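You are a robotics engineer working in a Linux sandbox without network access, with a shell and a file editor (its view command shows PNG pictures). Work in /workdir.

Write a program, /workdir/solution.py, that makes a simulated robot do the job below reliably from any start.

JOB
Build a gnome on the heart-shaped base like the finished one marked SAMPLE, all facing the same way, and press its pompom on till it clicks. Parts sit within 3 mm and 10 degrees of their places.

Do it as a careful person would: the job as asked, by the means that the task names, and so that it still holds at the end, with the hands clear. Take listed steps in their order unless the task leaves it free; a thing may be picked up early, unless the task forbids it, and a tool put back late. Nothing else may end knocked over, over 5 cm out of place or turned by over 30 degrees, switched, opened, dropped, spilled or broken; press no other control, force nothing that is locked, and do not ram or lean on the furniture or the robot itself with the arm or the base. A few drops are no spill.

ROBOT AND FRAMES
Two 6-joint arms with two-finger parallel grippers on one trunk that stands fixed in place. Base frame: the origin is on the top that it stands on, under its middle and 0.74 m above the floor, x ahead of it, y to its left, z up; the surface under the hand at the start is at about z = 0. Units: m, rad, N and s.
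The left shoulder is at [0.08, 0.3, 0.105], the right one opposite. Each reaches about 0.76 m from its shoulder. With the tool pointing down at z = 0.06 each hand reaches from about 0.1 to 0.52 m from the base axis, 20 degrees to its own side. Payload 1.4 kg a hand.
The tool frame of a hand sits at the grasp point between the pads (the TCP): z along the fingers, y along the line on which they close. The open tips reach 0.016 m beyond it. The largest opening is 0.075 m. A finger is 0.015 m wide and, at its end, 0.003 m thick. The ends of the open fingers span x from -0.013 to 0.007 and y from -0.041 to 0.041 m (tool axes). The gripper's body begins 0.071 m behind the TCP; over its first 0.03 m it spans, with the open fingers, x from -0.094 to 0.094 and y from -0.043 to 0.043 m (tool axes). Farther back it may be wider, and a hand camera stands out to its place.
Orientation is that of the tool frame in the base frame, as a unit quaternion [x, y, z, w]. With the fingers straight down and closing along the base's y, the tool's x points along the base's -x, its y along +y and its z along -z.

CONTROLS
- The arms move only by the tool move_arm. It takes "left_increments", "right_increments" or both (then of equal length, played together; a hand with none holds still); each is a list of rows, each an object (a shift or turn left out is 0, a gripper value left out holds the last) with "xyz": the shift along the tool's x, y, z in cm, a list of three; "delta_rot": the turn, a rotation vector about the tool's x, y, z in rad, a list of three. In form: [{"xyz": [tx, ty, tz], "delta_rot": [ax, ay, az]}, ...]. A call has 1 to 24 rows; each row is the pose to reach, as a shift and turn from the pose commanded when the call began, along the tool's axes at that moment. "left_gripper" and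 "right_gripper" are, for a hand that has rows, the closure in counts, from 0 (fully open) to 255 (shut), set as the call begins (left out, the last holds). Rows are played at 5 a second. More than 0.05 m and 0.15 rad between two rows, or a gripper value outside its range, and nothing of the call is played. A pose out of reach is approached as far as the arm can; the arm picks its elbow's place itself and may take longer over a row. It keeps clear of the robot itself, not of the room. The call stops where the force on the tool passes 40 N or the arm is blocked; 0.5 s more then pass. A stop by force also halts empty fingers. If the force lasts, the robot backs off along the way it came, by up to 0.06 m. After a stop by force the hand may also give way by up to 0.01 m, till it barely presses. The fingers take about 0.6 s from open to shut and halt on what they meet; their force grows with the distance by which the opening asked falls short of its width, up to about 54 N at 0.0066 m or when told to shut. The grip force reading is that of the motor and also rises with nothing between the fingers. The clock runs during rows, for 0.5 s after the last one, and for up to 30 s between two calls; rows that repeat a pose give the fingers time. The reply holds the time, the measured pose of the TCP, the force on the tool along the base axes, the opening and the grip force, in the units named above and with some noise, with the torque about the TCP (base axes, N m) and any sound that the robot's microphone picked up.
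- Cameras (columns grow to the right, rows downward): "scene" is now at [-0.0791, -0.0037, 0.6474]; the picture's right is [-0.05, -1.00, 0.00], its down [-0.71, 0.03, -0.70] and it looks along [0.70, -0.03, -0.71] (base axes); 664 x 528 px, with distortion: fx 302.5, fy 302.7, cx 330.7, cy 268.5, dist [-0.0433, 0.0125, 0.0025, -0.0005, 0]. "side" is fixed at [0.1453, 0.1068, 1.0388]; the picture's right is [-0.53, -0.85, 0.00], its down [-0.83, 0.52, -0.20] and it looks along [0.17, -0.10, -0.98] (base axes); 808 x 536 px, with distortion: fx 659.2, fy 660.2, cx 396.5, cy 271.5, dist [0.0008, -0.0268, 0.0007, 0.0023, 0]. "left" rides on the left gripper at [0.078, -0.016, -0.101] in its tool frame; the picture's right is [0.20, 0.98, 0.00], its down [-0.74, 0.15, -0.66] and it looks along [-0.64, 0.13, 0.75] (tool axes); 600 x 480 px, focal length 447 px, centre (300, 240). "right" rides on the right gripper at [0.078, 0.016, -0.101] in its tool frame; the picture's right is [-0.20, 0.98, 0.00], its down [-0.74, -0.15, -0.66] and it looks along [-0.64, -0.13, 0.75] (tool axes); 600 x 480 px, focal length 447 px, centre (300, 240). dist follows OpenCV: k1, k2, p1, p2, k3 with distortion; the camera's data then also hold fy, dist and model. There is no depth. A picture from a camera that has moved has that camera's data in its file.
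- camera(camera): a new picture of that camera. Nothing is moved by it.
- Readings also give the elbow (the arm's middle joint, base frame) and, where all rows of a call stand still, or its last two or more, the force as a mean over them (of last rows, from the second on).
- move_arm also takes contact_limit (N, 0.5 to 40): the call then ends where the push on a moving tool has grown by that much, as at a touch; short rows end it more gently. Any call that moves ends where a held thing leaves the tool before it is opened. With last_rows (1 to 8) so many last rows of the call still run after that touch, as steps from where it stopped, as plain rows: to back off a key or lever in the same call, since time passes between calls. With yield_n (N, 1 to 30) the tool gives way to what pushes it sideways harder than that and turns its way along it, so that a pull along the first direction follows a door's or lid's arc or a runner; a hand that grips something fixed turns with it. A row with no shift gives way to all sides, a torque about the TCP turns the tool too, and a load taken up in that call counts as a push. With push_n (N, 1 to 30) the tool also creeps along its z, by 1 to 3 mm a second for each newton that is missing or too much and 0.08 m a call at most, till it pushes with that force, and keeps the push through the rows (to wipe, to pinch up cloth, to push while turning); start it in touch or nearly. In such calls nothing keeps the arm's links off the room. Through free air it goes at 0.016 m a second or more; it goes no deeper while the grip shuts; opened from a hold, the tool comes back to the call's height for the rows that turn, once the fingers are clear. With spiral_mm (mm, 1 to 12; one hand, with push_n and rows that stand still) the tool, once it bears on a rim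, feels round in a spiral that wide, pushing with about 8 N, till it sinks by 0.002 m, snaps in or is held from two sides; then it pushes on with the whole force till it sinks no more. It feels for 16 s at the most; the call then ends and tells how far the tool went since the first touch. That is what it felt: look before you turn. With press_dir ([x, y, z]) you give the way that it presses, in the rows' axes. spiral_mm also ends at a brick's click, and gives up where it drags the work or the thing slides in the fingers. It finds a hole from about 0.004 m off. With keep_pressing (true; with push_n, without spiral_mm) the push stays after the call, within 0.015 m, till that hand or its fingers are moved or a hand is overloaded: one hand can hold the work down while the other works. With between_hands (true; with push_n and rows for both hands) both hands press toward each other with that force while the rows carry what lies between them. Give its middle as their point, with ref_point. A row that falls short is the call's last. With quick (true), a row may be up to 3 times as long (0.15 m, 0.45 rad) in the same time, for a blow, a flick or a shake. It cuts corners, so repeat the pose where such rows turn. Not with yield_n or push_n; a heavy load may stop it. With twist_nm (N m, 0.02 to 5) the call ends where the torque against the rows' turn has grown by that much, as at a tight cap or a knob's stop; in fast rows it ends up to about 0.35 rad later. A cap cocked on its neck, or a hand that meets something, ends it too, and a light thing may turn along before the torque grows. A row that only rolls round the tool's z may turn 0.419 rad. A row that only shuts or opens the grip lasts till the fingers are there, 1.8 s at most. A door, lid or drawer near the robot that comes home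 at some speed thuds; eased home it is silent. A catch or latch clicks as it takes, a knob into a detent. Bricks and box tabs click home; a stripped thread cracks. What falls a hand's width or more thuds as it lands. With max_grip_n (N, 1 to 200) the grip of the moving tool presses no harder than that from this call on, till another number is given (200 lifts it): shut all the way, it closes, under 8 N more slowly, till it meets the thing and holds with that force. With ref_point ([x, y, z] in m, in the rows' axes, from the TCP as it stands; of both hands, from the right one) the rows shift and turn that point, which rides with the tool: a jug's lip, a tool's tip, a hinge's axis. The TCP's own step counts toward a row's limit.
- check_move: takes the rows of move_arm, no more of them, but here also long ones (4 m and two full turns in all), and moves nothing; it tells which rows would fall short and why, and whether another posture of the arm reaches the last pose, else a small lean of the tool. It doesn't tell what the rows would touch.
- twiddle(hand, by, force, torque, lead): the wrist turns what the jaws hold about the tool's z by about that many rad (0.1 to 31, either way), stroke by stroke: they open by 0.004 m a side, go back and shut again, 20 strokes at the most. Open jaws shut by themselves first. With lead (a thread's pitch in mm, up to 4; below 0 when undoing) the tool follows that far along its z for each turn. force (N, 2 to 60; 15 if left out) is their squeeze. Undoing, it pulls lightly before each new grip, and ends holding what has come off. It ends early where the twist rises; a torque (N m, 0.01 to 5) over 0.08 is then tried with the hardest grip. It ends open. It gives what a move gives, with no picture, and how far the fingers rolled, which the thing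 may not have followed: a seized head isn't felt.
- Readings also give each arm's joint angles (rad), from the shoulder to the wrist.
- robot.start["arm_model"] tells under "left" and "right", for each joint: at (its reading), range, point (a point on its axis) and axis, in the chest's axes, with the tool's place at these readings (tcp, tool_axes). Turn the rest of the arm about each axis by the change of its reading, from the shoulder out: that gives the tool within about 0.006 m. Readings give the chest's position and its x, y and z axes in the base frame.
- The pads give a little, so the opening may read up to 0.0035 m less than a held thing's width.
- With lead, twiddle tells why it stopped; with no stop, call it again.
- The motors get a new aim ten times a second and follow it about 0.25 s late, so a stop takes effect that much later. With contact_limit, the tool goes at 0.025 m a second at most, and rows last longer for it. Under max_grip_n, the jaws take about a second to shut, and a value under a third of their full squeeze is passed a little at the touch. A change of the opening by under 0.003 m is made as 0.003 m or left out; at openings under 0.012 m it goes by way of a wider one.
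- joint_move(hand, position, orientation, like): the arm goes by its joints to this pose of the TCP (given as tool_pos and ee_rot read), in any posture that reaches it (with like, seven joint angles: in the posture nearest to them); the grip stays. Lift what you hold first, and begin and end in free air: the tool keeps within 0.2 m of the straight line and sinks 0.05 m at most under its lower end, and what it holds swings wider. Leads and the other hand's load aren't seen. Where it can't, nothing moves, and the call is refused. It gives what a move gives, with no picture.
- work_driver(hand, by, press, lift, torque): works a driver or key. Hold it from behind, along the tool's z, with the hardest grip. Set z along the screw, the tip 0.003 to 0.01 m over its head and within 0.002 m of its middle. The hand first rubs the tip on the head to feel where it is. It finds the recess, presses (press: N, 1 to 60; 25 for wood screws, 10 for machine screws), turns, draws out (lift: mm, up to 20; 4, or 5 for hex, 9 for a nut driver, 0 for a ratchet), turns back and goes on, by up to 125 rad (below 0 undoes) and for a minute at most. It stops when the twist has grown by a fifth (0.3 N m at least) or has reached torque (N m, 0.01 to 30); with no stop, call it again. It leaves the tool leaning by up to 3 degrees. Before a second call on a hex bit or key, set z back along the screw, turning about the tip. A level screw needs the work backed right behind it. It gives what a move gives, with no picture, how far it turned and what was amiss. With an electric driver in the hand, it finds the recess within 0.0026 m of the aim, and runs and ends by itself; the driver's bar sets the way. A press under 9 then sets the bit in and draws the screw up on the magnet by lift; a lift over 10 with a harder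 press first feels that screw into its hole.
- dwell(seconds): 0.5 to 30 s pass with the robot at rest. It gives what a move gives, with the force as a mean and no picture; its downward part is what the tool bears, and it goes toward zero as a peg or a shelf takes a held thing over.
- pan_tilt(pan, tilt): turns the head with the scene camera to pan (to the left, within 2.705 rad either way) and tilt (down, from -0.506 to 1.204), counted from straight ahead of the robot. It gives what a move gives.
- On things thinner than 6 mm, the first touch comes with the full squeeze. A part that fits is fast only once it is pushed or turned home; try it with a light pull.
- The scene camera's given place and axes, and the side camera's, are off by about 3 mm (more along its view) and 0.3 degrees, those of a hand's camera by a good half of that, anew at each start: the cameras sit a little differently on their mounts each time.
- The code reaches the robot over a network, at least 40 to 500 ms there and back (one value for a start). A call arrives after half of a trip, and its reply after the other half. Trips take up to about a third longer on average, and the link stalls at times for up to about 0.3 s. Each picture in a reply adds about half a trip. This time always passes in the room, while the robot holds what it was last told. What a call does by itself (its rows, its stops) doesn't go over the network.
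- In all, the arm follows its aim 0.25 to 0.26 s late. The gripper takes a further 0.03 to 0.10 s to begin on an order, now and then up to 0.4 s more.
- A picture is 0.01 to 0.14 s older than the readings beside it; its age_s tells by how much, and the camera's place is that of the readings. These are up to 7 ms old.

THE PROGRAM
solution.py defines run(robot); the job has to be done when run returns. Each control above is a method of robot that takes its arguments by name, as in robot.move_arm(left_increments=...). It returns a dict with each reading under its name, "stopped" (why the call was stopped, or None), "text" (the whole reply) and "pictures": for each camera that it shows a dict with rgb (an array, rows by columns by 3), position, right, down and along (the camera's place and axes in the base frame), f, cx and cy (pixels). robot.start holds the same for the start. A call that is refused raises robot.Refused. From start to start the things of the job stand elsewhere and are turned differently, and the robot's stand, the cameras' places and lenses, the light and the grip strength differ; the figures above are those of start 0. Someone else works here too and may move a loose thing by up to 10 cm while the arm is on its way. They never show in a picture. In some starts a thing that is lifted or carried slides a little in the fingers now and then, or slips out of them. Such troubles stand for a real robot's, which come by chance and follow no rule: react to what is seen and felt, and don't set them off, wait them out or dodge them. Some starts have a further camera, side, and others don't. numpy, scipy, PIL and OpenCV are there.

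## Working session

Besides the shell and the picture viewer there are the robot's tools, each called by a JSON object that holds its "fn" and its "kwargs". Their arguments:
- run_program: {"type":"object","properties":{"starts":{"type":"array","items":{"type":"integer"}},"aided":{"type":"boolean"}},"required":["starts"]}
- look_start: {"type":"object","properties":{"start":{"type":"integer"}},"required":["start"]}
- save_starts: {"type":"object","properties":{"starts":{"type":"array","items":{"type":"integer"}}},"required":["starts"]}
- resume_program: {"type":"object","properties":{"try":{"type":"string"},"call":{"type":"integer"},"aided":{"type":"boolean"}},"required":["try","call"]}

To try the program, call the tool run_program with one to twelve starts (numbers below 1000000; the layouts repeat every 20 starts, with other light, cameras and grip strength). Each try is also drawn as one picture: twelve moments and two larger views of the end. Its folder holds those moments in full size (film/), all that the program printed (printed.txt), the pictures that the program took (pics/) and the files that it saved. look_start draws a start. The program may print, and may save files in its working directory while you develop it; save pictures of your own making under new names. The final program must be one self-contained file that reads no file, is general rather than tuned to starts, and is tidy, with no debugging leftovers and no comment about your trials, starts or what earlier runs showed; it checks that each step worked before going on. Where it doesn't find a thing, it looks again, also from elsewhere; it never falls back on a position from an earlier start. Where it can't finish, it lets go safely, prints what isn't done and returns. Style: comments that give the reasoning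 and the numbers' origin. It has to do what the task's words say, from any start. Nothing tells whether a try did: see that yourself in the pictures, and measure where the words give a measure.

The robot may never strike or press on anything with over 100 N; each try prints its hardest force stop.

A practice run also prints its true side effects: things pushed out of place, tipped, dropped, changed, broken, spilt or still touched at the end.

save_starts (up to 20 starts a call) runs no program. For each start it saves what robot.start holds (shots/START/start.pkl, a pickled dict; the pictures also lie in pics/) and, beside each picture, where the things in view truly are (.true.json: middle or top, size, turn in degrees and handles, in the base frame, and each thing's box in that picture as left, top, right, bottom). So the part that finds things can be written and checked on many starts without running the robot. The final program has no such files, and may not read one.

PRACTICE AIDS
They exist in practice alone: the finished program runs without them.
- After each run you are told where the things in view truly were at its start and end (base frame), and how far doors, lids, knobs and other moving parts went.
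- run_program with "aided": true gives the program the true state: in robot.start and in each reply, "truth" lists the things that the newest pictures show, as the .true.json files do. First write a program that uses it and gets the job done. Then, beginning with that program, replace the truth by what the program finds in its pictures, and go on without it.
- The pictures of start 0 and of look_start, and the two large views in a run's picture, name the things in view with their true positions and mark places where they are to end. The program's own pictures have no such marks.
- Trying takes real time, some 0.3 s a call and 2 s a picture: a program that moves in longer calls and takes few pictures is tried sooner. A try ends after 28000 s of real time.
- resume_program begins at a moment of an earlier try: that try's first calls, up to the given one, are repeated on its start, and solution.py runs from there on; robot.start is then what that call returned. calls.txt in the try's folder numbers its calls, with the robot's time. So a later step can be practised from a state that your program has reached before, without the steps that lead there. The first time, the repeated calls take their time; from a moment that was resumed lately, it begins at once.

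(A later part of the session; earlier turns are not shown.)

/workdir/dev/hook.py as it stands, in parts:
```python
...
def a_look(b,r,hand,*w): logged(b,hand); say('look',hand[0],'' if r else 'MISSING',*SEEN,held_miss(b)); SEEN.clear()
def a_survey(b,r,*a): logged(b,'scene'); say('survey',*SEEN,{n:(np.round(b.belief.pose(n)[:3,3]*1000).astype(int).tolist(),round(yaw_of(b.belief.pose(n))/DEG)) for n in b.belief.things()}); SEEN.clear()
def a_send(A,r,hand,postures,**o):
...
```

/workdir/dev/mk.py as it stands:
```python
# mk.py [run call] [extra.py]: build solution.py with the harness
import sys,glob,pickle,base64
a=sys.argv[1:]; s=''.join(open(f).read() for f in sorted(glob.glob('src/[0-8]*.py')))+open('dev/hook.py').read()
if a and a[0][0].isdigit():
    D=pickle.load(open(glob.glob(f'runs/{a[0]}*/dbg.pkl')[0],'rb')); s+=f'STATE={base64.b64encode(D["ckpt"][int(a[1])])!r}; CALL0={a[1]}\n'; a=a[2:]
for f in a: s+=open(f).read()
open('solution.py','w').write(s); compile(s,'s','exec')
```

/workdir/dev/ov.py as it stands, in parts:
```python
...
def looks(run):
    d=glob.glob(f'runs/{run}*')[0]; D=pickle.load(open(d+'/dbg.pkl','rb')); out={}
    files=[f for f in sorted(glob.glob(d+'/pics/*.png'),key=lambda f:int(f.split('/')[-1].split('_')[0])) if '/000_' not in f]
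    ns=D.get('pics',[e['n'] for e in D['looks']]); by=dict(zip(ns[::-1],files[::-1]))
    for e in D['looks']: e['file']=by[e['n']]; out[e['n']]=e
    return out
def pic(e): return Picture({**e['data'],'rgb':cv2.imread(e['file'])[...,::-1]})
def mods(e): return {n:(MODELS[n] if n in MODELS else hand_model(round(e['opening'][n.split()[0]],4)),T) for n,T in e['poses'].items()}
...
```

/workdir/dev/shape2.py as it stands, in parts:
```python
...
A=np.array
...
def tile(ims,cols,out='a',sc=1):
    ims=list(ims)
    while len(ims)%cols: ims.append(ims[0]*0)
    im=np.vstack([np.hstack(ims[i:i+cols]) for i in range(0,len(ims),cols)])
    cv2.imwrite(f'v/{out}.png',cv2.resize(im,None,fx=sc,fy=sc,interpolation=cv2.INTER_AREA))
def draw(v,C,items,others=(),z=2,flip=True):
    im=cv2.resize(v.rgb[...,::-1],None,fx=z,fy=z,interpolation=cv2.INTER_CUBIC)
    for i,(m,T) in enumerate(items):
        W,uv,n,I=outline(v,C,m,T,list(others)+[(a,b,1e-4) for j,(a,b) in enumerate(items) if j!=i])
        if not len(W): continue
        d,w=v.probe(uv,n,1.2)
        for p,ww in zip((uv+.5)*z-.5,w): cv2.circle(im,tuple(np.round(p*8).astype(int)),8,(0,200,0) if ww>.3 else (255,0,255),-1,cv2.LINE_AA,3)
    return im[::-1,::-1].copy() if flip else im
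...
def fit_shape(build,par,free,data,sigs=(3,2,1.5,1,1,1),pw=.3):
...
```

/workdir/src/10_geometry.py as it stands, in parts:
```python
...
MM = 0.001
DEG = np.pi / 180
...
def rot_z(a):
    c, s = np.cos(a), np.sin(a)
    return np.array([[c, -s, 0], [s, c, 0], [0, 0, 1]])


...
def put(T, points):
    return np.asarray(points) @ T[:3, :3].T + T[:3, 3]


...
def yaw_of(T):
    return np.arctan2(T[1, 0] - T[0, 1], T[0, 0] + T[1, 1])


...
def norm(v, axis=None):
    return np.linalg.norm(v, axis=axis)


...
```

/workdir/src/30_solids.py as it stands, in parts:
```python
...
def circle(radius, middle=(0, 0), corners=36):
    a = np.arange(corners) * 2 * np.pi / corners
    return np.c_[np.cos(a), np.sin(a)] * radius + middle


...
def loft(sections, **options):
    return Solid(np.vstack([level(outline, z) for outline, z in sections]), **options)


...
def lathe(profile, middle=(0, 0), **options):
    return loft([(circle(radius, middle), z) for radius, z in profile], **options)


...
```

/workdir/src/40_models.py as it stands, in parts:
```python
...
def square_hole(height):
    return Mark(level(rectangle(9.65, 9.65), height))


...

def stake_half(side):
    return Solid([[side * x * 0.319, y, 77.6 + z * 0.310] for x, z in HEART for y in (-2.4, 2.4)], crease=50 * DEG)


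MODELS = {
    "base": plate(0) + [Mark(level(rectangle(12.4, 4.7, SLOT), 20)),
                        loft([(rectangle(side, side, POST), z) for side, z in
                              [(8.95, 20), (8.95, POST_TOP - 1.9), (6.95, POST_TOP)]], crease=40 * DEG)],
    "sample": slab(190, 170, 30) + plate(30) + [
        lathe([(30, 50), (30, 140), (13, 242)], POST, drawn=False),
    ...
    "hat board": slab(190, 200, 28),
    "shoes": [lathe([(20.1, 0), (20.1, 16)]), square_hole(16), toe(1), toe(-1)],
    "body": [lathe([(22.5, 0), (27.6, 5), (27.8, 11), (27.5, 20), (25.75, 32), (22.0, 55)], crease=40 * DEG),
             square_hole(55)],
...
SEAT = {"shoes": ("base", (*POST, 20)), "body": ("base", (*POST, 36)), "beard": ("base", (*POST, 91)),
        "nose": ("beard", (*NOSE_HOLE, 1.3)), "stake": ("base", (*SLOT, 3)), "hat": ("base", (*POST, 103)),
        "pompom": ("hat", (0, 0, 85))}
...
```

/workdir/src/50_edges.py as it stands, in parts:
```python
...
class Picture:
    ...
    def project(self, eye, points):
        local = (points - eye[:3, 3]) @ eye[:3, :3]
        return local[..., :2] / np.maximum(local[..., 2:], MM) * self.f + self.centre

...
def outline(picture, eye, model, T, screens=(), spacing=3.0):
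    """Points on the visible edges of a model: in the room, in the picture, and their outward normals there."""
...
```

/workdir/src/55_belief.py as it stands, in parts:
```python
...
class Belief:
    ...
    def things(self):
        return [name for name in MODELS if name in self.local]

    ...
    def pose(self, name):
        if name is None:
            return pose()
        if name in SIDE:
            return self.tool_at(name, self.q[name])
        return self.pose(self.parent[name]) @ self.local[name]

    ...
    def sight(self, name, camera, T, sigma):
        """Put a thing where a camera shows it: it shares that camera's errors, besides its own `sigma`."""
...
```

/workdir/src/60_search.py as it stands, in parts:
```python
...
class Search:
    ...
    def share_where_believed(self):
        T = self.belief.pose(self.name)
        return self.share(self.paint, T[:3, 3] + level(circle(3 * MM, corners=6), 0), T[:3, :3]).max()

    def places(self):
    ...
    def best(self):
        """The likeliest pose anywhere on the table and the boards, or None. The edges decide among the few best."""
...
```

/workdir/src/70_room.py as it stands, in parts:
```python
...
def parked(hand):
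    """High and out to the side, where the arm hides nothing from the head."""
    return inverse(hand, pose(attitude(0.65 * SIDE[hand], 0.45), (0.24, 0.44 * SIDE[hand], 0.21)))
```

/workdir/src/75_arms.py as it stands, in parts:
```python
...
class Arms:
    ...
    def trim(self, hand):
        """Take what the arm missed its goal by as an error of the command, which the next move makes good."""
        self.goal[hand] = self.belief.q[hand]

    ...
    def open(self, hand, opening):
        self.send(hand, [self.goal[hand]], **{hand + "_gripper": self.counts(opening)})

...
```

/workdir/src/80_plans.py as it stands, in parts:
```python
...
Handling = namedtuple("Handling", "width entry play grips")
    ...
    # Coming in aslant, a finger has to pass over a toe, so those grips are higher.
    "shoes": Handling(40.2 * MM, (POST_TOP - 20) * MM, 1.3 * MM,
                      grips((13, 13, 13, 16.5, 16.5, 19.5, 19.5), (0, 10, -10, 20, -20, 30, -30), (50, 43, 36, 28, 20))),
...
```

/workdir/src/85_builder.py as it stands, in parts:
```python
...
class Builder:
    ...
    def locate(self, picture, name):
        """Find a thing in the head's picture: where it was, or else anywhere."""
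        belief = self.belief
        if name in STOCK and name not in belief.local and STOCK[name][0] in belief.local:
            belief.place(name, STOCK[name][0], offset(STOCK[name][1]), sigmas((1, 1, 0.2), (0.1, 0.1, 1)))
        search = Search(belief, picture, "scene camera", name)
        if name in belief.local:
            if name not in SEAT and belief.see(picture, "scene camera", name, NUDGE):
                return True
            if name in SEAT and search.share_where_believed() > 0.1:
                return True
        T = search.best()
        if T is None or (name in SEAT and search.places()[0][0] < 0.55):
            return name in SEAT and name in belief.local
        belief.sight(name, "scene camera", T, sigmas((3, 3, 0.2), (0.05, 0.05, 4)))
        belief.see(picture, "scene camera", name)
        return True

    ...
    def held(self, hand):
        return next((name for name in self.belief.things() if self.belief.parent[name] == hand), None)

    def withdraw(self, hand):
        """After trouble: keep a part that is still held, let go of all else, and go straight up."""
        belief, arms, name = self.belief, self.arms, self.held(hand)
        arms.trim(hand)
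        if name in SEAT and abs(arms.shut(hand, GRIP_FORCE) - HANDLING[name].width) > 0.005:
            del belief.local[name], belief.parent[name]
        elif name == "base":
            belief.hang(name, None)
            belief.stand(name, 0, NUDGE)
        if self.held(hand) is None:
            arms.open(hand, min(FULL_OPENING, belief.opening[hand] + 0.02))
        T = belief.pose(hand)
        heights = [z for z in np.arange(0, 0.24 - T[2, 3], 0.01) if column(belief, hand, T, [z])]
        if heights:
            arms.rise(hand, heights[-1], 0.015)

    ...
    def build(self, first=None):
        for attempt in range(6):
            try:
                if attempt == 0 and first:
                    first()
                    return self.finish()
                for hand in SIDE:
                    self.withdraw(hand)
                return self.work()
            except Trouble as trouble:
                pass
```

View /workdir/v/a.png

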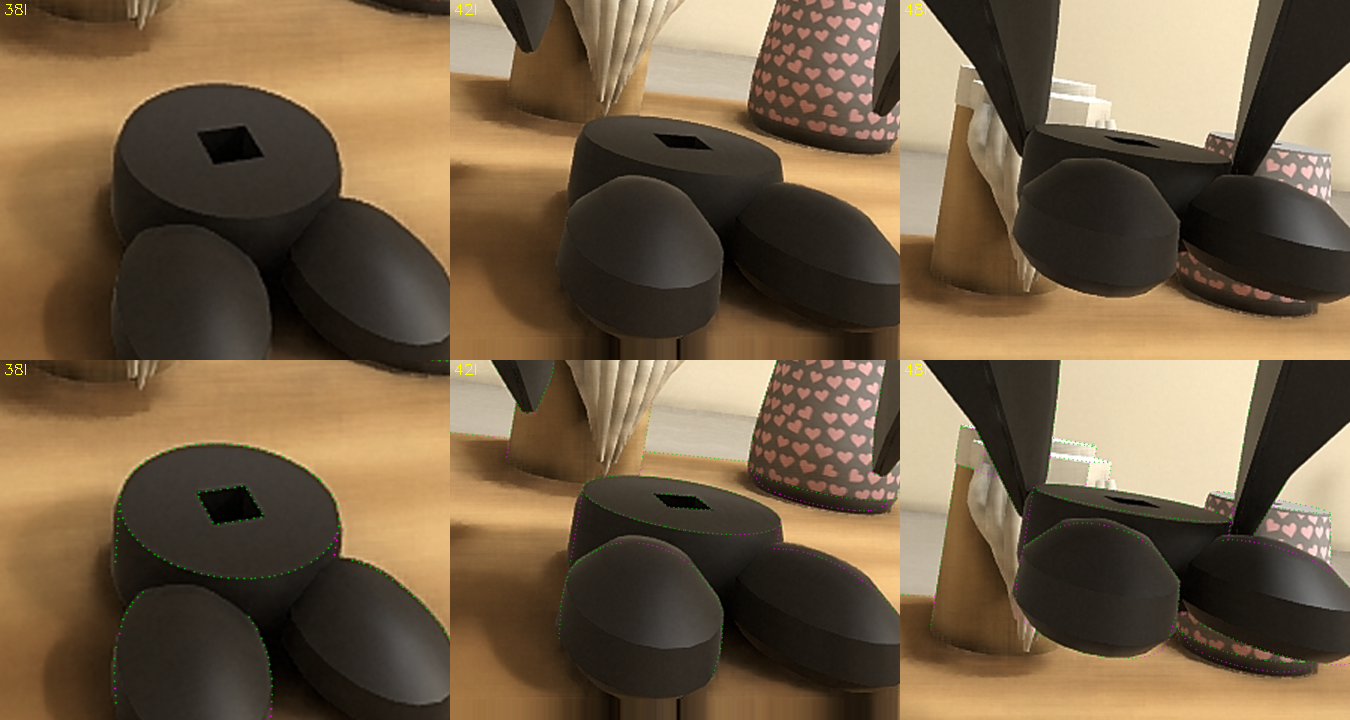

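```bash
cd /workdir; cat > dev/refit.py <<'E'
NOOV=1
exec(open('dev/ov.py').read())
def gather(runs,name,far=.27,least=60,also=(),every=1):
    data=[]
    for r in runs:
        for n,e in looks(r).items():
            if e['cam']=='scene' or name not in e['poses']: continue
            T=e['poses'][name]; C=e['eye']
            if norm(T[:3,3]-C[:3,3])>far: continue
            v=pic(e); M=mods(e); sc=[(m,t,(1.5 if 'fingers' in k else .3)*MM) for k,(m,t) in M.items() if k!=name and k not in also]
            if len(outline(v,C,MODELS[name],T,sc)[0])<least: continue
            data.append(dict(v=v,C=C,C0=C,prior=(.002,.01),pick=lambda I,T=T,M=M:[(I,T)]+[M[a] for a in also],occ=lambda C,sc=sc:sc,tag=f'{r}:{n}'))
    return data[::every]
def show(data,model,z=8,cols=3,half=110):
    ims=[]
    for D in data:
        its=D['pick'](model); im=draw(D['v'],D['C'],its,D['occ'](D['C']),z=3); c=(D['v'].size-1-D['v'].project(D['C'],put(its[0][1],A([0,0,z*MM]))))*3
        im=cv2.resize(cv2.getRectSubPix(im,(int(7.5*half),6*half),(float(c[0]),float(c[1]))),(450,360),interpolation=cv2.INTER_AREA); cv2.putText(im,D['tag'],(3,14),0,.5,(0,255,255),1); ims.append(im)
    tile(ims,cols)
E
cat > dev/r1.py <<'E'
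exec(open('dev/refit.py').read())
data=gather(['012','017','018_start2','019_start3'],'shoes'); print(len(data))
def build(p):
    def toe(side):
        sole=circle(1,corners=24)*[p['a'],p['b']]@rot_z(side*p['ang']*DEG)[:2,:2].T
        return loft([(sole*s/10+[side*p['x'],p['y']],z) for s,z in [(p['s0'],0),(10,p['z1']),(p['s2'],p['z2']),(p['s3'],p['z3']),(p['s4'],p['z4']),(.5,p['z5'])]],crease=90*DEG)
    return [lathe([(p['r0'],0),(p['r1'],p['zr']),(p['r2'],16)],crease=50*DEG),square_hole(16),toe(1),toe(-1)]
par=dict(a=12.4,b=19.6,ang=10.5,x=15.5,y=-26.9,s0=8,z1=2,s2=9.9,z2=7.5,s3=7.5,z3=12,s4=4,z4=14.2,z5=15,r0=20.5,r1=21,zr=3,r2=20.1)
par=fit_shape(build,par,list(par),data,sigs=(3,3,2,2,1.5,1,1,1))
print([(D['tag'][-5:],round(D['q'],2)) for D in data]); show(data[2::len(data)//6][:6],build(par))
E
time python dev/r1.py
```

```text
24
[0.816 0.33 ] {'a': 12.47, 'b': 19.46, 'ang': 9.84, 'x': 15.46, 'y': -27.01, 's0': 8.07, 'z1': 2.93, 's2': 9.65, 'z2': 9.0, 's3': 5.79, 'z3': 13.82, 's4': 5.27, 'z4': 14.23, 'z5': 15.84, 'r0': 20.08, 'r1': 21.23, 'zr': 9.27, 'r2': 20.13}
weak {'zr': 0.29}
[('012:8', np.float64(0.87)), ('12:35', np.float64(0.86)), ('12:37', np.float64(0.87)), ('12:39', np.float64(0.83)), ('12:41', np.float64(0.88)), ('12:46', np.float64(0.95)), ('17:47', np.float64(0.95)), ('17:49', np.float64(0.95)), ('17:51', np.float64(0.94)), ('17:56', np.float64(0.42)), ('17:58', np.float64(0.41)), ('rt2:8', np.float64(0.78)), ('t2:35', np.float64(0.8)), ('t2:37', np.float64(0.66)), ('t2:39', np.float64(0.76)), ('t2:41', np.float64(0.76)), ('t2:49', np.float64(0.82)), ('t2:54', np.float64(0.81)), ('t3:11', np.float64(0.87)), ('t3:38', np.float64(0.86)), ('t3:40', np.float64(0.88)), ('t3:42', np.float64(0.86)), ('t3:44', np.float64(0.88)), ('t3:48', np.float64(0.92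))]
real	0m3.376s
user	0m3.463s
sys	0m0.136s
```

View /workdir/v/a.png

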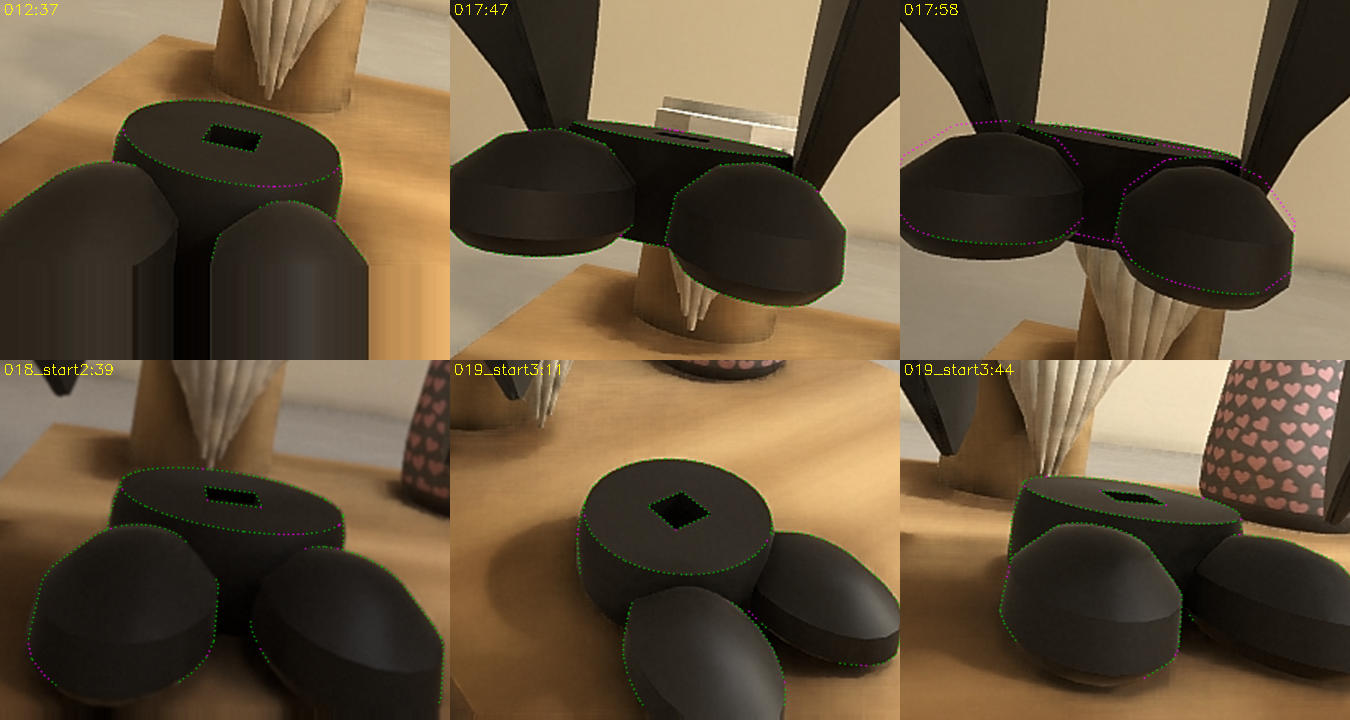

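```bash
cd /workdir; cat > dev/r1.py <<'E'
exec(open('dev/refit.py').read())
data=[D for D in gather(['012','013','017','018_start2','019_start2','019_start3'],'shoes') if D['tag'] not in('017:56','017:58')]; print(len(data))
def build(p):
    def toe(side):
        sole=circle(1,corners=24)*[p['a'],p['b']]@rot_z(side*p['ang']*DEG)[:2,:2].T
        return loft([(sole*s/10+[side*p['x'],p['y']],z) for s,z in [(p['s0'],0),(10,p['z1']),(p['s2'],p['z2']),(p['s3'],p['z3']),(.5,p['z5'])]],crease=90*DEG)
    return [lathe([(p['r0'],0),(p['r1'],p['zr']),(p['r3'],p['zr3']),(p['r2'],16)],crease=50*DEG),square_hole(16),toe(1),toe(-1)]
par=dict(a=12.47,b=19.46,ang=9.84,x=15.46,y=-27.0,s0=8.07,z1=2.93,s2=9.65,z2=9,s3=5.5,z3=14,z5=15.9,r0=20.1,r1=21.2,zr=3,r3=21.1,zr3=9,r2=20.1)
par=fit_shape(build,par,list(par),data,sigs=(2,2,1.5,1,1,1))
data=gather(['012','017','018_start1','018_start2','019_start3'],'body'); print(len(data))
def build(p): return [lathe([(p['r0'],0),(p['r1'],p['z1']),(p['r2'],p['z2']),(p['r3'],p['z3']),(p['r4'],p['z4']),(p['r5'],p['z5'])],crease=50*DEG),square_hole(p['z5'])]
par=dict(r0=25,r1=27.3,z1=4,r2=27.9,z2=11,r3=27.5,z3=20,r4=25.75,z4=32,r5=22,z5=55)
par=fit_shape(build,par,['r0','r1','z1','r2','r3','r4','r5'],data,sigs=(3,3,2,2,1.5,1,1,1))
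print([round(float(D['q']),2) for D in data]); show(data[0::len(data)//6][:6],build(par),z=27,half=85)
E
time python dev/r1.py
```

```text
36
[0.828 0.31 ] {'a': 12.5, 'b': 19.44, 'ang': 9.96, 'x': 15.48, 'y': -27.05, 's0': 8.03, 'z1': 2.98, 's2': 9.64, 'z2': 9.03, 's3': 5.55, 'z3': 14.11, 'z5': 15.9, 'r0': 19.88, 'r1': 20.93, 'zr': 2.42, 'r3': 21.0, 'zr3': 12.56, 'r2': 20.08}
weak {'zr': 0.31}
18
[0.743 0.429] {'r0': 25.33, 'r1': 27.46, 'z1': 5.03, 'r2': 27.89, 'r3': 27.43, 'r4': 25.71, 'r5': 22.31}
weak {'z1': 0.38}
[0.74, 0.8, 0.84, 0.75, 0.72, 0.73, 0.71, 0.84, 0.87, 0.61, 0.56, 0.66, 0.83, 0.61, 0.74, 0.92, 0.99, 0.47]
real	0m5.185s
user	0m5.089s
sys	0m0.299s
```

View /workdir/v/a.png

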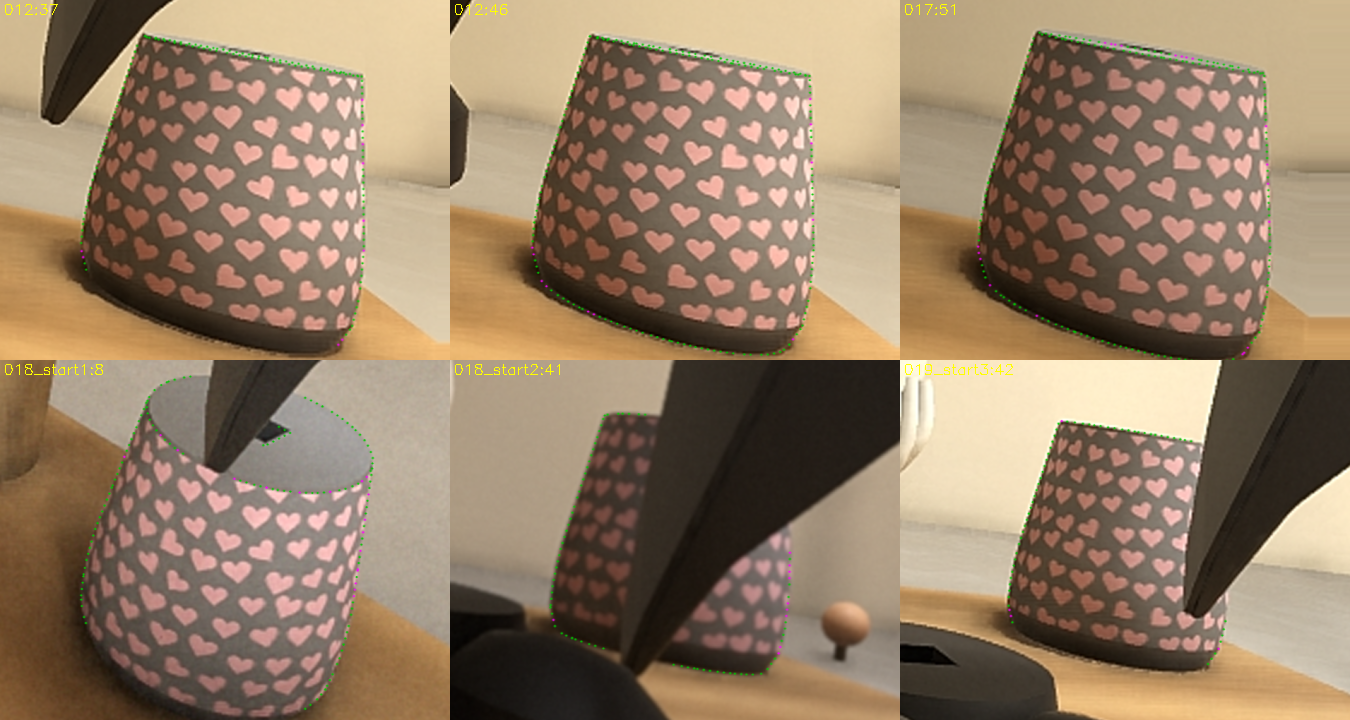

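```bash
cd /workdir; python - <<'E'
p='src/40_models.py'; s=open(p).read()
i=s.index("def toe(side)"); j=s.index("def stake_half")
s=s[:i]+'''def toe(side):
    sole = circle(1, corners=24) * [12.5, 19.45] @ rot_z(side * 10 * DEG)[:2, :2].T
    return loft([(sole * size + [side * 15.5, -27], z) for size, z in
                 [(0.8, 0), (1, 3), (0.965, 9), (0.555, 14.1), (0.05, 15.9)]], crease=90 * DEG)


'''+s[j:]
s=s.replace('''"shoes": [lathe([(20.1, 0), (20.1, 16)]), square_hole(16), toe(1), toe(-1)],''','''"shoes": [lathe([(20, 0), (21, 2.5), (21, 13), (20.1, 16)], crease=50 * DEG), square_hole(16), toe(1), toe(-1)],''')
s=s.replace("lathe([(22.5, 0), (27.6, 5), (27.8, 11), (27.5, 20), (25.75, 32), (22.0, 55)], crease=40 * DEG)","lathe([(25.3, 0), (27.5, 5), (27.9, 11), (27.4, 20), (25.7, 32), (22.2, 55)], crease=50 * DEG)")
open(p,'w').write(s)
p='src/80_plans.py'; s=open(p).read()
s=s.replace("Handling(40.2 * MM","Handling(42 * MM"); open(p,'w').write(s)
E
python dev/mk.py
```

```text
(no output)
```

{"fn": "run_program", "kwargs": {"starts": [3], "aided": true}}

```text
start 3: the program ran to its end; ended at 178 s after 83 calls; force stops 0; side effects: none; picture: runs/020_start3/film.png
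truly, at the start (base frame, m): gnome base middle [0.315, -0.006, 0.064], turned -99.0 degrees; gnome shoe block middle [0.249, 0.313, 0.023], turned -92.0 degrees; gnome body middle [0.343, 0.22, 0.043], turned -92.0 degrees; gnome beard middle [0.347, 0.31, 0.052], turned -92.0 degrees; gnome nose middle [0.292, -0.146, 0.013], turned -110.0 degrees; gnome hat middle [0.342, -0.336, 0.075], turned -71.0 degrees; heart stake middle [0.328, -0.235, 0.054], turned -71.0 degrees; pink pompom middle [0.223, -0.297, 0.04], turned -71.0 degrees; beard board middle [0.295, 0.267, 0.041], turned -92.0 degrees; sample gnome middle [0.526, -0.265, 0.121], turned -74.0 degrees; hat board middle [0.273, -0.301, 0.014], turned -71.0 degrees
truly, at the end (base frame, m): gnome base middle [0.313, 0.001, 0.064], turned -74.0 degrees; gnome shoe block middle [0.24, 0.284, 0.023], turned -99.0 degrees; gnome body middle [0.343, 0.22, 0.043], turned -92.0 degrees; gnome beard middle [0.347, 0.31, 0.052], turned -92.0 degrees; gnome nose middle [0.292, -0.146, 0.013], turned -110.0 degrees; gnome hat middle [0.342, -0.336, 0.075], turned -71.0 degrees; heart stake middle [0.328, -0.235, 0.054], turned -71.0 degrees; pink pompom middle [0.223, -0.297, 0.04], turned -71.0 degrees; beard board middle [0.295, 0.267, 0.041], turned -92.0 degrees; hat board middle [0.273, -0.301, 0.014], turned -71.0 degrees; sample gnome middle [0.526, -0.265, 0.121], turned -74.0 degrees
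 38   78 TROUBLE the left camera doesn't show the shoes
 47   98 TROUBLE the left camera doesn't show the shoes
 56  118 TROUBLE the left camera doesn't show the shoes
 65  138 TROUBLE the left camera doesn't show the shoes
 74  158 TROUBLE the left camera doesn't show the shoes
 83  178 TROUBLE the left camera doesn't show the shoes
```

```bash
cd /workdir; sed -n '36,52p' runs/020_start3/log.txt | cut -c1-330
```

```text
 35   71   move l 5 at [328  20 161] err [ 3.7 -2.4  7.4] F [-0.3, 0.2, -1.8] w 38.9 
 36   71 look l  leftF:0.89/81/0 base:0.75/93/1 stake:0.63/181/0 nose:0.86/78/0 
 36   71 == CKPT pick shoes
 36   71 == take shoes left cost 2.3 az -30 pitch 50 turn 0
 37   78   move l 20 at [219 337 100] err [-0.1 -0.7  0.4] F [0.9, -0.5, 0.5] w 74.7 
 38   78 look l MISSING leftF:0.97/89/0 shoes:X beardB:0.83/126/9 beard:0.77/186/3 body:0.73/135/1 
 38   78 TROUBLE the left camera doesn't show the shoes
 39   80   move l 1 at [219 338 100] err [-0.1  0.0 -0.1] F [1.1, 0.3, 1.6] w 74.7 
 40   82   move l 8 at [221 338 188] err [ 1.9 -0.6 -1.9] F [-1.8, 0.5, -1.5] w 74.7 
 41   83   move r 1 at [ 235 -439  210] err [-0.7  0.1 -0.2] F [1.1, 0.4, -0.2] w 75.1 
 42   85   move r 3 at [ 236 -441  230] err [ 0.7 -1.1 -0.5] F [-1.0, 2.2, -1.8] w 75.1 
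 43   90   move l 21 at [237 440 210] err [-1.5  2.1  1.8] F [-1.4, -1.3, -2.1] w 74.7 
 44   91   move r 2 at [ 237 -441  215] err [0.1 0.5 2.9] F [1.0, -1.1, 2.3] w 75.1 
 45   91 survey beardB:0.83/107/0 hatB:0.89/106/0 base:0.85/155/0 sample:0.72/128/0 {'base': ([311, 1, 0], -74), 'sample': ([525, -266, 0], -74), 'beard board': ([295, 268, 0], -92), 'hat board': ([273, -302, 0], -71), 'shoes': ([262, 315, 15], -92), 'body': ([344, 221, 15], -92), 'beard': ([357, 311, 69], -92), 'nose': ([293, -
 45   91 == CKPT turn None
 45   91 == CKPT pick shoes
 45   91 == take shoes left cost 2.3 az -30 pitch 50 turn 0
```

```bash
cd /workdir; python - <<'E'
p='src/85_builder.py'; s=open(p).read()
old=s[s.index("            if name in SEAT and search.share_where_believed() > 0.1:"):s.index("        belief.sight(name, \"scene camera\"")]
new='''            if name in SEAT and max([share for share, _ in search.places()] + [0]) < max(
                    0.5, search.share_where_believed() + 0.2):
                return True
        T = search.best()
        if T is None:
            return False
'''
s=s.replace(old,new)
s=s.replace("""        belief, arms, name = self.belief, self.arms, self.held(hand)
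        arms.trim(hand)""","""        belief, arms, name = self.belief, self.arms, self.held(hand)
        if name is None and norm(belief.q[hand] - parked(hand)) < 0.1:
            return
        arms.trim(hand)""")
s=s.replace("        if self.held(hand) is None:\n","        if self.held(hand) is None and belief.opening[hand] < 0.07:\n")
s=s.replace("for attempt in range(6):","for attempt in range(4):")
open(p,'w').write(s)
p='dev/hook.py'; s=open(p).read()
s=s.replace("{n:(np.round(b.belief.pose(n)[:3,3]*1000).astype(int).tolist(),round(yaw_of(b.belief.pose(n))/DEG)) for n in b.belief.things()}","' '.join('%s:%d,%d,%d/%d'%(n.replace(' board','B'),*np.round(b.belief.pose(n)[:3,3]*1000),round(yaw_of(b.belief.pose(n))/DEG)) for n in b.belief.things())")
open(p,'w').write(s)
E
python dev/mk.py
```

```text
(no output)
```

{"fn": "run_program", "kwargs": {"starts": [3], "aided": true}}

```text
start 3: the program ran to its end; ended at 349 s after 218 calls; force stops 0; side effects: none; picture: runs/021_start3/film.png
truly, at the start (base frame, m): gnome base middle [0.315, -0.006, 0.064], turned -99.0 degrees; gnome shoe block middle [0.249, 0.313, 0.023], turned -92.0 degrees; gnome body middle [0.343, 0.22, 0.043], turned -92.0 degrees; gnome beard middle [0.347, 0.31, 0.052], turned -92.0 degrees; gnome nose middle [0.292, -0.146, 0.013], turned -110.0 degrees; gnome hat middle [0.342, -0.336, 0.075], turned -71.0 degrees; heart stake middle [0.328, -0.235, 0.054], turned -71.0 degrees; pink pompom middle [0.223, -0.297, 0.04], turned -71.0 degrees; beard board middle [0.295, 0.267, 0.041], turned -92.0 degrees; sample gnome middle [0.526, -0.265, 0.121], turned -74.0 degrees; hat board middle [0.273, -0.301, 0.014], turned -71.0 degrees
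truly, at the end (base frame, m): gnome base middle [0.304, -0.011, 0.064], turned -72.0 degrees; gnome shoe block middle [0.305, 0.004, 0.028], turned -71.0 degrees; gnome body middle [0.317, 0.008, 0.064], turned -68.0 degrees; gnome beard middle [0.347, 0.31, 0.052], turned -92.0 degrees; gnome nose middle [0.292, -0.146, 0.013], turned -110.0 degrees; gnome hat middle [0.342, -0.336, 0.075], turned -71.0 degrees; heart stake middle [0.328, -0.235, 0.054], turned -71.0 degrees; pink pompom middle [0.223, -0.297, 0.04], turned -71.0 degrees; hat board middle [0.273, -0.301, 0.014], turned -71.0 degrees; beard board middle [0.295, 0.267, 0.041], turned -92.0 degrees; sample gnome middle [0.526, -0.265, 0.121], turned -74.0 degrees
135  222 TROUBLE the left camera doesn't show the body and the base
208  325 TROUBLE no grip reaches the beard and its place
215  344 TROUBLE no grip reaches the beard and its place
218  349 TROUBLE no grip reaches the beard and its place
```

```bash
cd /workdir; grep -n "CKPT\|== take" runs/021_start3/log.txt | cut -c1-100; awk '/CKPT insert shoes/{f=1} /CKPT pick body/{f=0} f' runs/021_start3/log.txt | sed 's/ w [0-9.]* //; s/F \[[^]]*\]//' | cut -c1-170
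```

```text
12: 12   34 == CKPT turn None
13: 12   34 == take base right cost 0.3 az 0 pitch 36 turn 25
33: 31   67 == CKPT pick shoes
34: 31   67 == take shoes left cost 2.3 az -30 pitch 50 turn 0
50: 46   96 == CKPT insert shoes
75: 70  133 == CKPT turn None
76: 70  133 == CKPT pick body
77: 70  133 == take body right cost 0.3 az 45 pitch 42 turn 0
94: 86  161 == CKPT insert body
153:143  244 == CKPT insert body
219:208  325 == CKPT turn None
220:208  325 == CKPT pick beard
229:215  344 == CKPT turn None
230:215  344 == CKPT pick beard
235:218  349 == CKPT turn None
236:218  349 == CKPT pick beard
 46   96 == CKPT insert shoes
 47  102   move l 23 at [316  12 173] err [ 0.1  1.2 -1.7]  [shoes xy [-1.7  0.1] z 126.9 (entry+18.6) rot [-0.8  0.2 -0.1]]
 48  108   move r 24 at [ 259 -181  226] err [ 0.6 -0.8 -2.4]  [shoes xy [-1.7  0.1] z 126.9 (entry+18.6) rot [-0.8  0.2 -0.1]]
 49  110   move r 6 at [ 249 -162  227] err [ 1.6 -0.9 -2.5]  [shoes xy [-1.7  0.1] z 126.9 (entry+18.6) rot [-0.8  0.2 -0.1]]
 50  110 look l  shoes:0.93/284/0 base:0.89/53/8  [shoes xy [-4.3  2.2] z 126.5 (entry+18.2) rot [-0.9  0.6  1.1]]
 51  110 look r  rightF:0.96/87/0 base:0.76/196/10 shoes:0.66/190/11  [shoes xy [-5.3  1.0] z 127.1 (entry+18.8) rot [-1.0  0.1  0.5]]
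 52  113   move l 4 at [317  10 161] err [ 1.0 -0.7  0.5]  [shoes xy [1.0 0.8] z 115.9 (entry+7.6) rot [0.2 0.1 0.0]]
 53  113 look l  shoes:0.93/284/1 base:0.91/47/5  [shoes xy [0.5 1.2] z 115.8 (entry+7.5) rot [0.3 0.2 0.0]]
 54  113 look r  rightF:0.96/87/0 base:0.77/185/1 shoes:0.65/194/4  [shoes xy [0.4 1.1] z 115.4 (entry+7.1) rot [0.1 0.1 0.1]]
 55  116   move l 3 at [316  11 156] err [ 0.1  0.4 -0.4]  [shoes xy [-0.4  0.2] z 110.0 (entry+1.7) rot [0.1 0.2 0.1]]
 56  116 look l  shoes:0.93/284/1 base:0.92/46/4  [shoes xy [-0.7  0.4] z 110.0 (entry+1.7) rot [0.1 0.3 0.1]]
 57  116 look r  rightF:0.96/87/0 base:0.78/182/4 shoes:0.67/192/2  [shoes xy [-0.7  0.5] z 109.7 (entry+1.4) rot [0.0 0.2 0.1]]
 58  119   move l 4 at [316  11 148] err [-0.2 -0.2 -0.9]  [shoes xy [-0.5  0.3] z 102.5 (entry-5.8) rot [-0.0  0.1  0.1]]
 59  119 look l  shoes:0.93/284/0 base:0.92/46/0  [shoes xy [-0.4  0.3] z 102.5 (entry-5.8) rot [0.0 0.2 0.0]]
 60  119 look r  rightF:0.96/87/0 base:0.79/178/6 shoes:0.64/191/5  [shoes xy [-0.6  0.3] z 102.0 (entry-6.3) rot [-0.0  0.0  0.2]]
 61  122   move l 6 at [316  10 123] err [ 0.3 -0.2  0.5]  [shoes xy [0.3 0.3] z 77.7 (entry-30.6) rot [ 0.2  0.1 -0.2]]
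 62  124   move l 6 at [315  10  99] err [-0.7 -0.3  0.4]  [shoes xy [ 0.2 -0.8] z 53.3 (entry-55.0) rot [-0.1 -0.2  0.1]]
 63  126   move l 6 at [316  10  73] err [ 0.4  0.5 -0.7]  [shoes xy [ 0.0 -0.3] z 27.7 (entry-80.6) rot [ 0.1  0.2 -0.0]]
 64  128   move l 6 at [315  10  49] err [0.1 0.1 0.9]  [shoes xy [ 0.3 -0.8] z 3.7 (entry-104.6) rot [-0.1  0.2 -0.2]]
 65  129   move l 2 at [317  10  46] err [ 0.7 -0.5  0.9]  [shoes xy [1.1 0.6] z 0.9 (entry-107.4) rot [ 0.2 -0.7 -0.0]]
 66  129 look l  shoes:0.81/246/11 base:0.80/259/6  [shoes xy [0.3 0.3] z 0.1 (entry-108.2) rot [ 0.2 -0.4 -0.4]]
 67  129 look r  rightF:0.84/87/1 base:0.92/105/8 shoes:0.68/120/1  [shoes xy [0.3 0.4] z 0.0 (entry-108.3) rot [ 0.1 -0.5 -0.2]]
 68  131   move l 1 at [316   9  45] err [ 0.7 -0.4 -0.0] 
 69  133   move l 5 at [317  11  77] err [1.3 1.6 1.9] 
 70  133 look r  rightF:0.85/87/0 base:0.90/109/1 shoes:0.62/186/1 
 70  133 == CKPT turn None
```

```bash
cd /workdir; sed -n '94,222p' runs/021_start3/log.txt | grep -v "look l" | sed 's/ w [0-9.]* //; s/F \[[^]]*\]//; s/err \[[^]]*\]//; s/rightF:[^ ]* //;s/leftF:[^ ]* //; s/ z [0-9.-]* / /' | cut -c1-135 | awk 'NR<=22 || (NR>=38 && NR<=56) || NR>76'
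```

```text
 86  161 == CKPT insert body
 87  165   move r 12 at [315   0 174]   [body xy [ 1.1 -6.1] (entry+18.2) rot [-0.5  0.2 -0.3]]
 88  172   move l 24 at [214 159 229]   [body xy [ 1.1 -6.1] (entry+18.2) rot [-0.5  0.2 -0.3]]
 89  174   move l 3 at [211 157 229]   [body xy [ 1.1 -6.1] (entry+18.2) rot [-0.5  0.2 -0.3]]
 90  174 look r  body:0.84/133/0 beardB:0.73/111/2 base:0.71/59/10  [body xy [ 2.3 -6.0] (entry+17.3) rot [-0.5  0.1 -0.4]]
 92  177   move r 4 at [322   5 166]   [body xy [-1.4  3.1] (entry+9.6) rot [0.6 0.5 0.0]]
 93  177 look r  body:0.82/133/0 beardB:0.73/110/2 base:0.76/55/1  [body xy [-1.4  3.1] (entry+9.8) rot [0.6 0.6 0.0]]
 95  179   move r 3 at [322   3 158]   [body xy [1.3 1.8] (entry+1.9) rot [ 0.4 -0.4 -0.2]]
 96  180   move r 2 at [319   5 158]   [body xy [-2.3 -0.8] (entry+2.0) rot [-0.1  0.3  0.0]]
 97  182   move r 2 at [318   3 157]   [body xy [ 0.4 -1.9] (entry+0.8) rot [-0.5 -0.2  0.2]]
 98  183   move r 2 at [321   4 158]   [body xy [-0.3  1.3] (entry+2.2) rot [ 0.2  0.1 -0.0]]
 99  184   move r 2 at [322   3 157]   [body xy [1.5 1.4] (entry+0.5) rot [ 0.2 -0.3 -0.4]]
100  184 look r  body:0.83/133/0 beardB:0.74/118/7 base:0.82/50/1  [body xy [1.5 1.1] (entry+0.5) rot [ 0.1 -0.3 -0.3]]
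102  187   move r 2 at [318   5 160]   [body xy [-0.4 -1.3] (entry+4.2) rot [-0.3  0.4 -0.0]]
103  188   move r 2 at [320   7 161]   [body xy [-1.4  1.9] (entry+5.3) rot [0.7 0.0 0.1]]
104  189   move r 2 at [318   5 155]   [body xy [-0.8 -1.4] (entry-1.1) rot [-0.4 -0.0  0.5]]
105  190   move r 2 at [319   2 155]   [body xy [ 2.6 -1.4] (entry-1.0) rot [-0.7 -0.4 -0.2]]
106  192   move r 2 at [320   6 162]   [body xy [-0.9  1.6] (entry+5.7) rot [ 0.6  0.1 -0.4]]
107  192 look r  body:0.84/133/0 beardB:0.75/114/1 base:0.82/50/2  [body xy [-1.3  1.3] (entry+5.5) rot [ 0.5  0.1 -0.5]]
109  194   move r 2 at [317   7 160]   [body xy [-1.4 -1.4] (entry+3.9) rot [0.2 0.2 0.9]]
110  195   move r 2 at [320   5 157]   [body xy [1.3 0.7] (entry+0.5) rot [-0.3 -0.1 -0.5]]
111  196   move r 2 at [320   5 157]   [body xy [1.3 0.1] (entry+0.6) rot [-0.3 -0.4  0.1]]
131  218   move r 6 at [318   8 105]   [body xy [-0.4 -0.7] (entry-50.3) rot [0.5 0.3 0.0]]
132  220   move r 6 at [319   7  79]   [body xy [ 0.4 -1.0] (entry-76.9) rot [-0.4 -0.3  0.2]]
133  222   move r 4 at [319   8  64]   [body xy [ 0.1 -0.5] (entry-91.8) rot [-0.3 -0.3  0.2]]
134  222 look r  body:0.77/133/0 base:0.83/109/3 shoes:0.70/120/8 beardB:0.79/78/1  [body xy [0.0 0.0] (entry-92.0) rot [-0.4 -0.2 -0.5
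135  222 TROUBLE the left camera doesn't show the body and the base
136  225   move l 2 at [210 157 237]   [body xy [-0.1 -0.1] (entry-93.6) rot [-0.1 -0.9 -0.4]]
137  226   move r 2 at [319   8  63]   [body xy [-0.2 -0.0] (entry-93.7) rot [-0.1 -0.9 -0.4]]
138  229   move r 13 at [318   5 231]   [body xy [ 2.1 -2.9] (entry+73.6) rot [-0.5 -0.7 -0.1]]
139  235   move l 24 at [238 434 206]   [body xy [ 2.1 -2.9] (entry+73.6) rot [-0.5 -0.7 -0.1]]
140  236   move l 3 at [236 438 206]   [body xy [ 2.1 -2.9] (entry+73.6) rot [-0.5 -0.7 -0.1]]
141  242   move r 24 at [ 237 -435  208]  
142  244   move r 3 at [ 232 -437  207]  
143  244 survey beardB:0.72/144/13 hatB:0.88/106/0 base:0.81/148/3 sample:0.72/128/0 base:302,-12,-1/-73 sample:524,-266,0/-74 beardB:2
143  244 == CKPT insert body
144  251   move r 24 at [316 -10 170]   [body xy [13.0 -3.3] (entry+12.5) rot [-0.8 -1.9 -0.7]]
145  253   move r 3 at [312  -1 169]   [body xy [ 3.2 -5.2] (entry+11.4) rot [-0.8 -1.5  0.8]]
146  260   move l 24 at [210 161 231]   [body xy [ 3.2 -5.2] (entry+11.4) rot [-0.8 -1.5  0.8]]
147  261   move l 4 at [203 156 232]   [body xy [ 3.2 -5.2] (entry+11.4) rot [-0.8 -1.5  0.8]]
148  261 look r  body:0.79/136/1 beardB:0.73/122/2 base:0.80/46/2  [body xy [ 4.1 -4.1] (entry+13.6) rot [ 0.2  0.7 -2.3]]
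175  288 look r  body:0.78/137/0 beardB:0.77/108/4 base:0.82/49/4  [body xy [-0.7 -0.2] (entry-1.5) rot [-0.1  0.1  0.1]]
177  290   move r 2 at [313   5 154]   [body xy [ 0.1 -1.5] (entry-1.5) rot [-0.3  0.0  0.1]]
178  292   move r 2 at [315   5 158]   [body xy [0.4 0.4] (entry+3.0) rot [ 0.0 -0.1 -0.0]]
179  293   move r 2 at [314   6 158]   [body xy [-1.1 -0.2] (entry+2.4) rot [0.1 0.1 0.1]]
180  294   move r 2 at [314   6 157]   [body xy [-0.3 -0.4] (entry+1.7) rot [ 0.0 -0.1  0.0]]
181  294 look r  body:0.79/137/0 beardB:0.76/111/0 base:0.77/48/7  [body xy [-0.8 -0.8] (entry+1.7) rot [-0.0 -0.1  0.0]]
183  296   move r 2 at [313   4 156]   [body xy [ 0.9 -1.5] (entry+0.5) rot [-0.3 -0.0  0.1]]
184  298   move r 2 at [316   6 160]   [body xy [0.3 1.3] (entry+4.8) rot [ 0.3  0.1 -0.1]]
185  299   move r 2 at [315   7 160]   [body xy [-1.1  0.7] (entry+4.4) rot [0.3 0.0 0.1]]
186  300   move r 2 at [313   6 155]   [body xy [-0.5 -1.2] (entry-0.1) rot [-0.2 -0.0  0.0]]
187  301   move r 2 at [314   4 156]   [body xy [ 1.6 -1.4] (entry+0.4) rot [-0.3 -0.2 -0.1]]
188  301 look r  body:0.77/137/0 beardB:0.77/109/1 base:0.81/50/6  [body xy [ 1.3 -1.9] (entry+0.1) rot [-0.4 -0.3 -0.1]]
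190  304   move r 2 at [314   5 157]   [body xy [ 1.1 -0.3] (entry+1.8) rot [-0.1 -0.0 -0.1]]
191  305   move r 2 at [314   7 159]   [body xy [-0.3  0.7] (entry+4.2) rot [ 0.2  0.1 -0.1]]
192  306   move r 2 at [314   8 159]   [body xy [-1.7  0.6] (entry+3.9) rot [0.4 0.3 0.2]]
193  307   move r 2 at [312   6 155]   [body xy [ 0.3 -2.1] (entry+0.1) rot [-0.3 -0.2  0.1]]
194  309   move r 2 at [313   5 156]   [body xy [ 0.8 -1.2] (entry+0.7) rot [-0.2 -0.1 -0.1]]
195  309 look r  body:0.76/137/0 beardB:0.77/109/1 base:0.77/48/11  [body xy [-0.1 -1.9] (entry+0.7) rot [-0.2 -0.1  0.0]]
197  311   move r 3 at [315   6 153]   [body xy [-0.1  0.7] (entry-2.1) rot [ 0.2  0.1 -0.2]]
198  311 look r  body:0.78/137/0 beardB:0.79/107/0 base:0.80/49/2  [body xy [-0.4  0.5] (entry-2.1) rot [ 0.2  0.1 -0.1]]
200  314   move r 6 at [316   7 133]   [body xy [-0.6  2.1] (entry-22.0) rot [ 0.7  0.4 -0.1]]
201  316   move r 6 at [315   7 108]   [body xy [-0.8  1.2] (entry-46.8) rot [0.6 0.3 0.2]]
202  318   move r 6 at [314   6  82]   [body xy [0.1 0.0] (entry-72.7) rot [ 0.1 -0.0 -0.0]]
203  320   move r 5 at [314   7  64]   [body xy [-0.4 -0.3] (entry-91.4) rot [-0.0 -0.1 -0.0]]
204  320 look r  body:0.78/137/1 base:0.80/112/4 shoes:0.71/142/5 beardB:0.83/66/1  [body xy [ 0.1 -0.1] (entry-91.9) rot [-0.1 -0.0 -1
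206  323   move r 1 at [313   7  62]  
207  325   move r 5 at [312   8  94]  
208  325 == CKPT turn None
208  325 == CKPT pick beard
208  325 TROUBLE no grip reaches the beard and its place
209  327   move l 2 at [203 156 234]  
```

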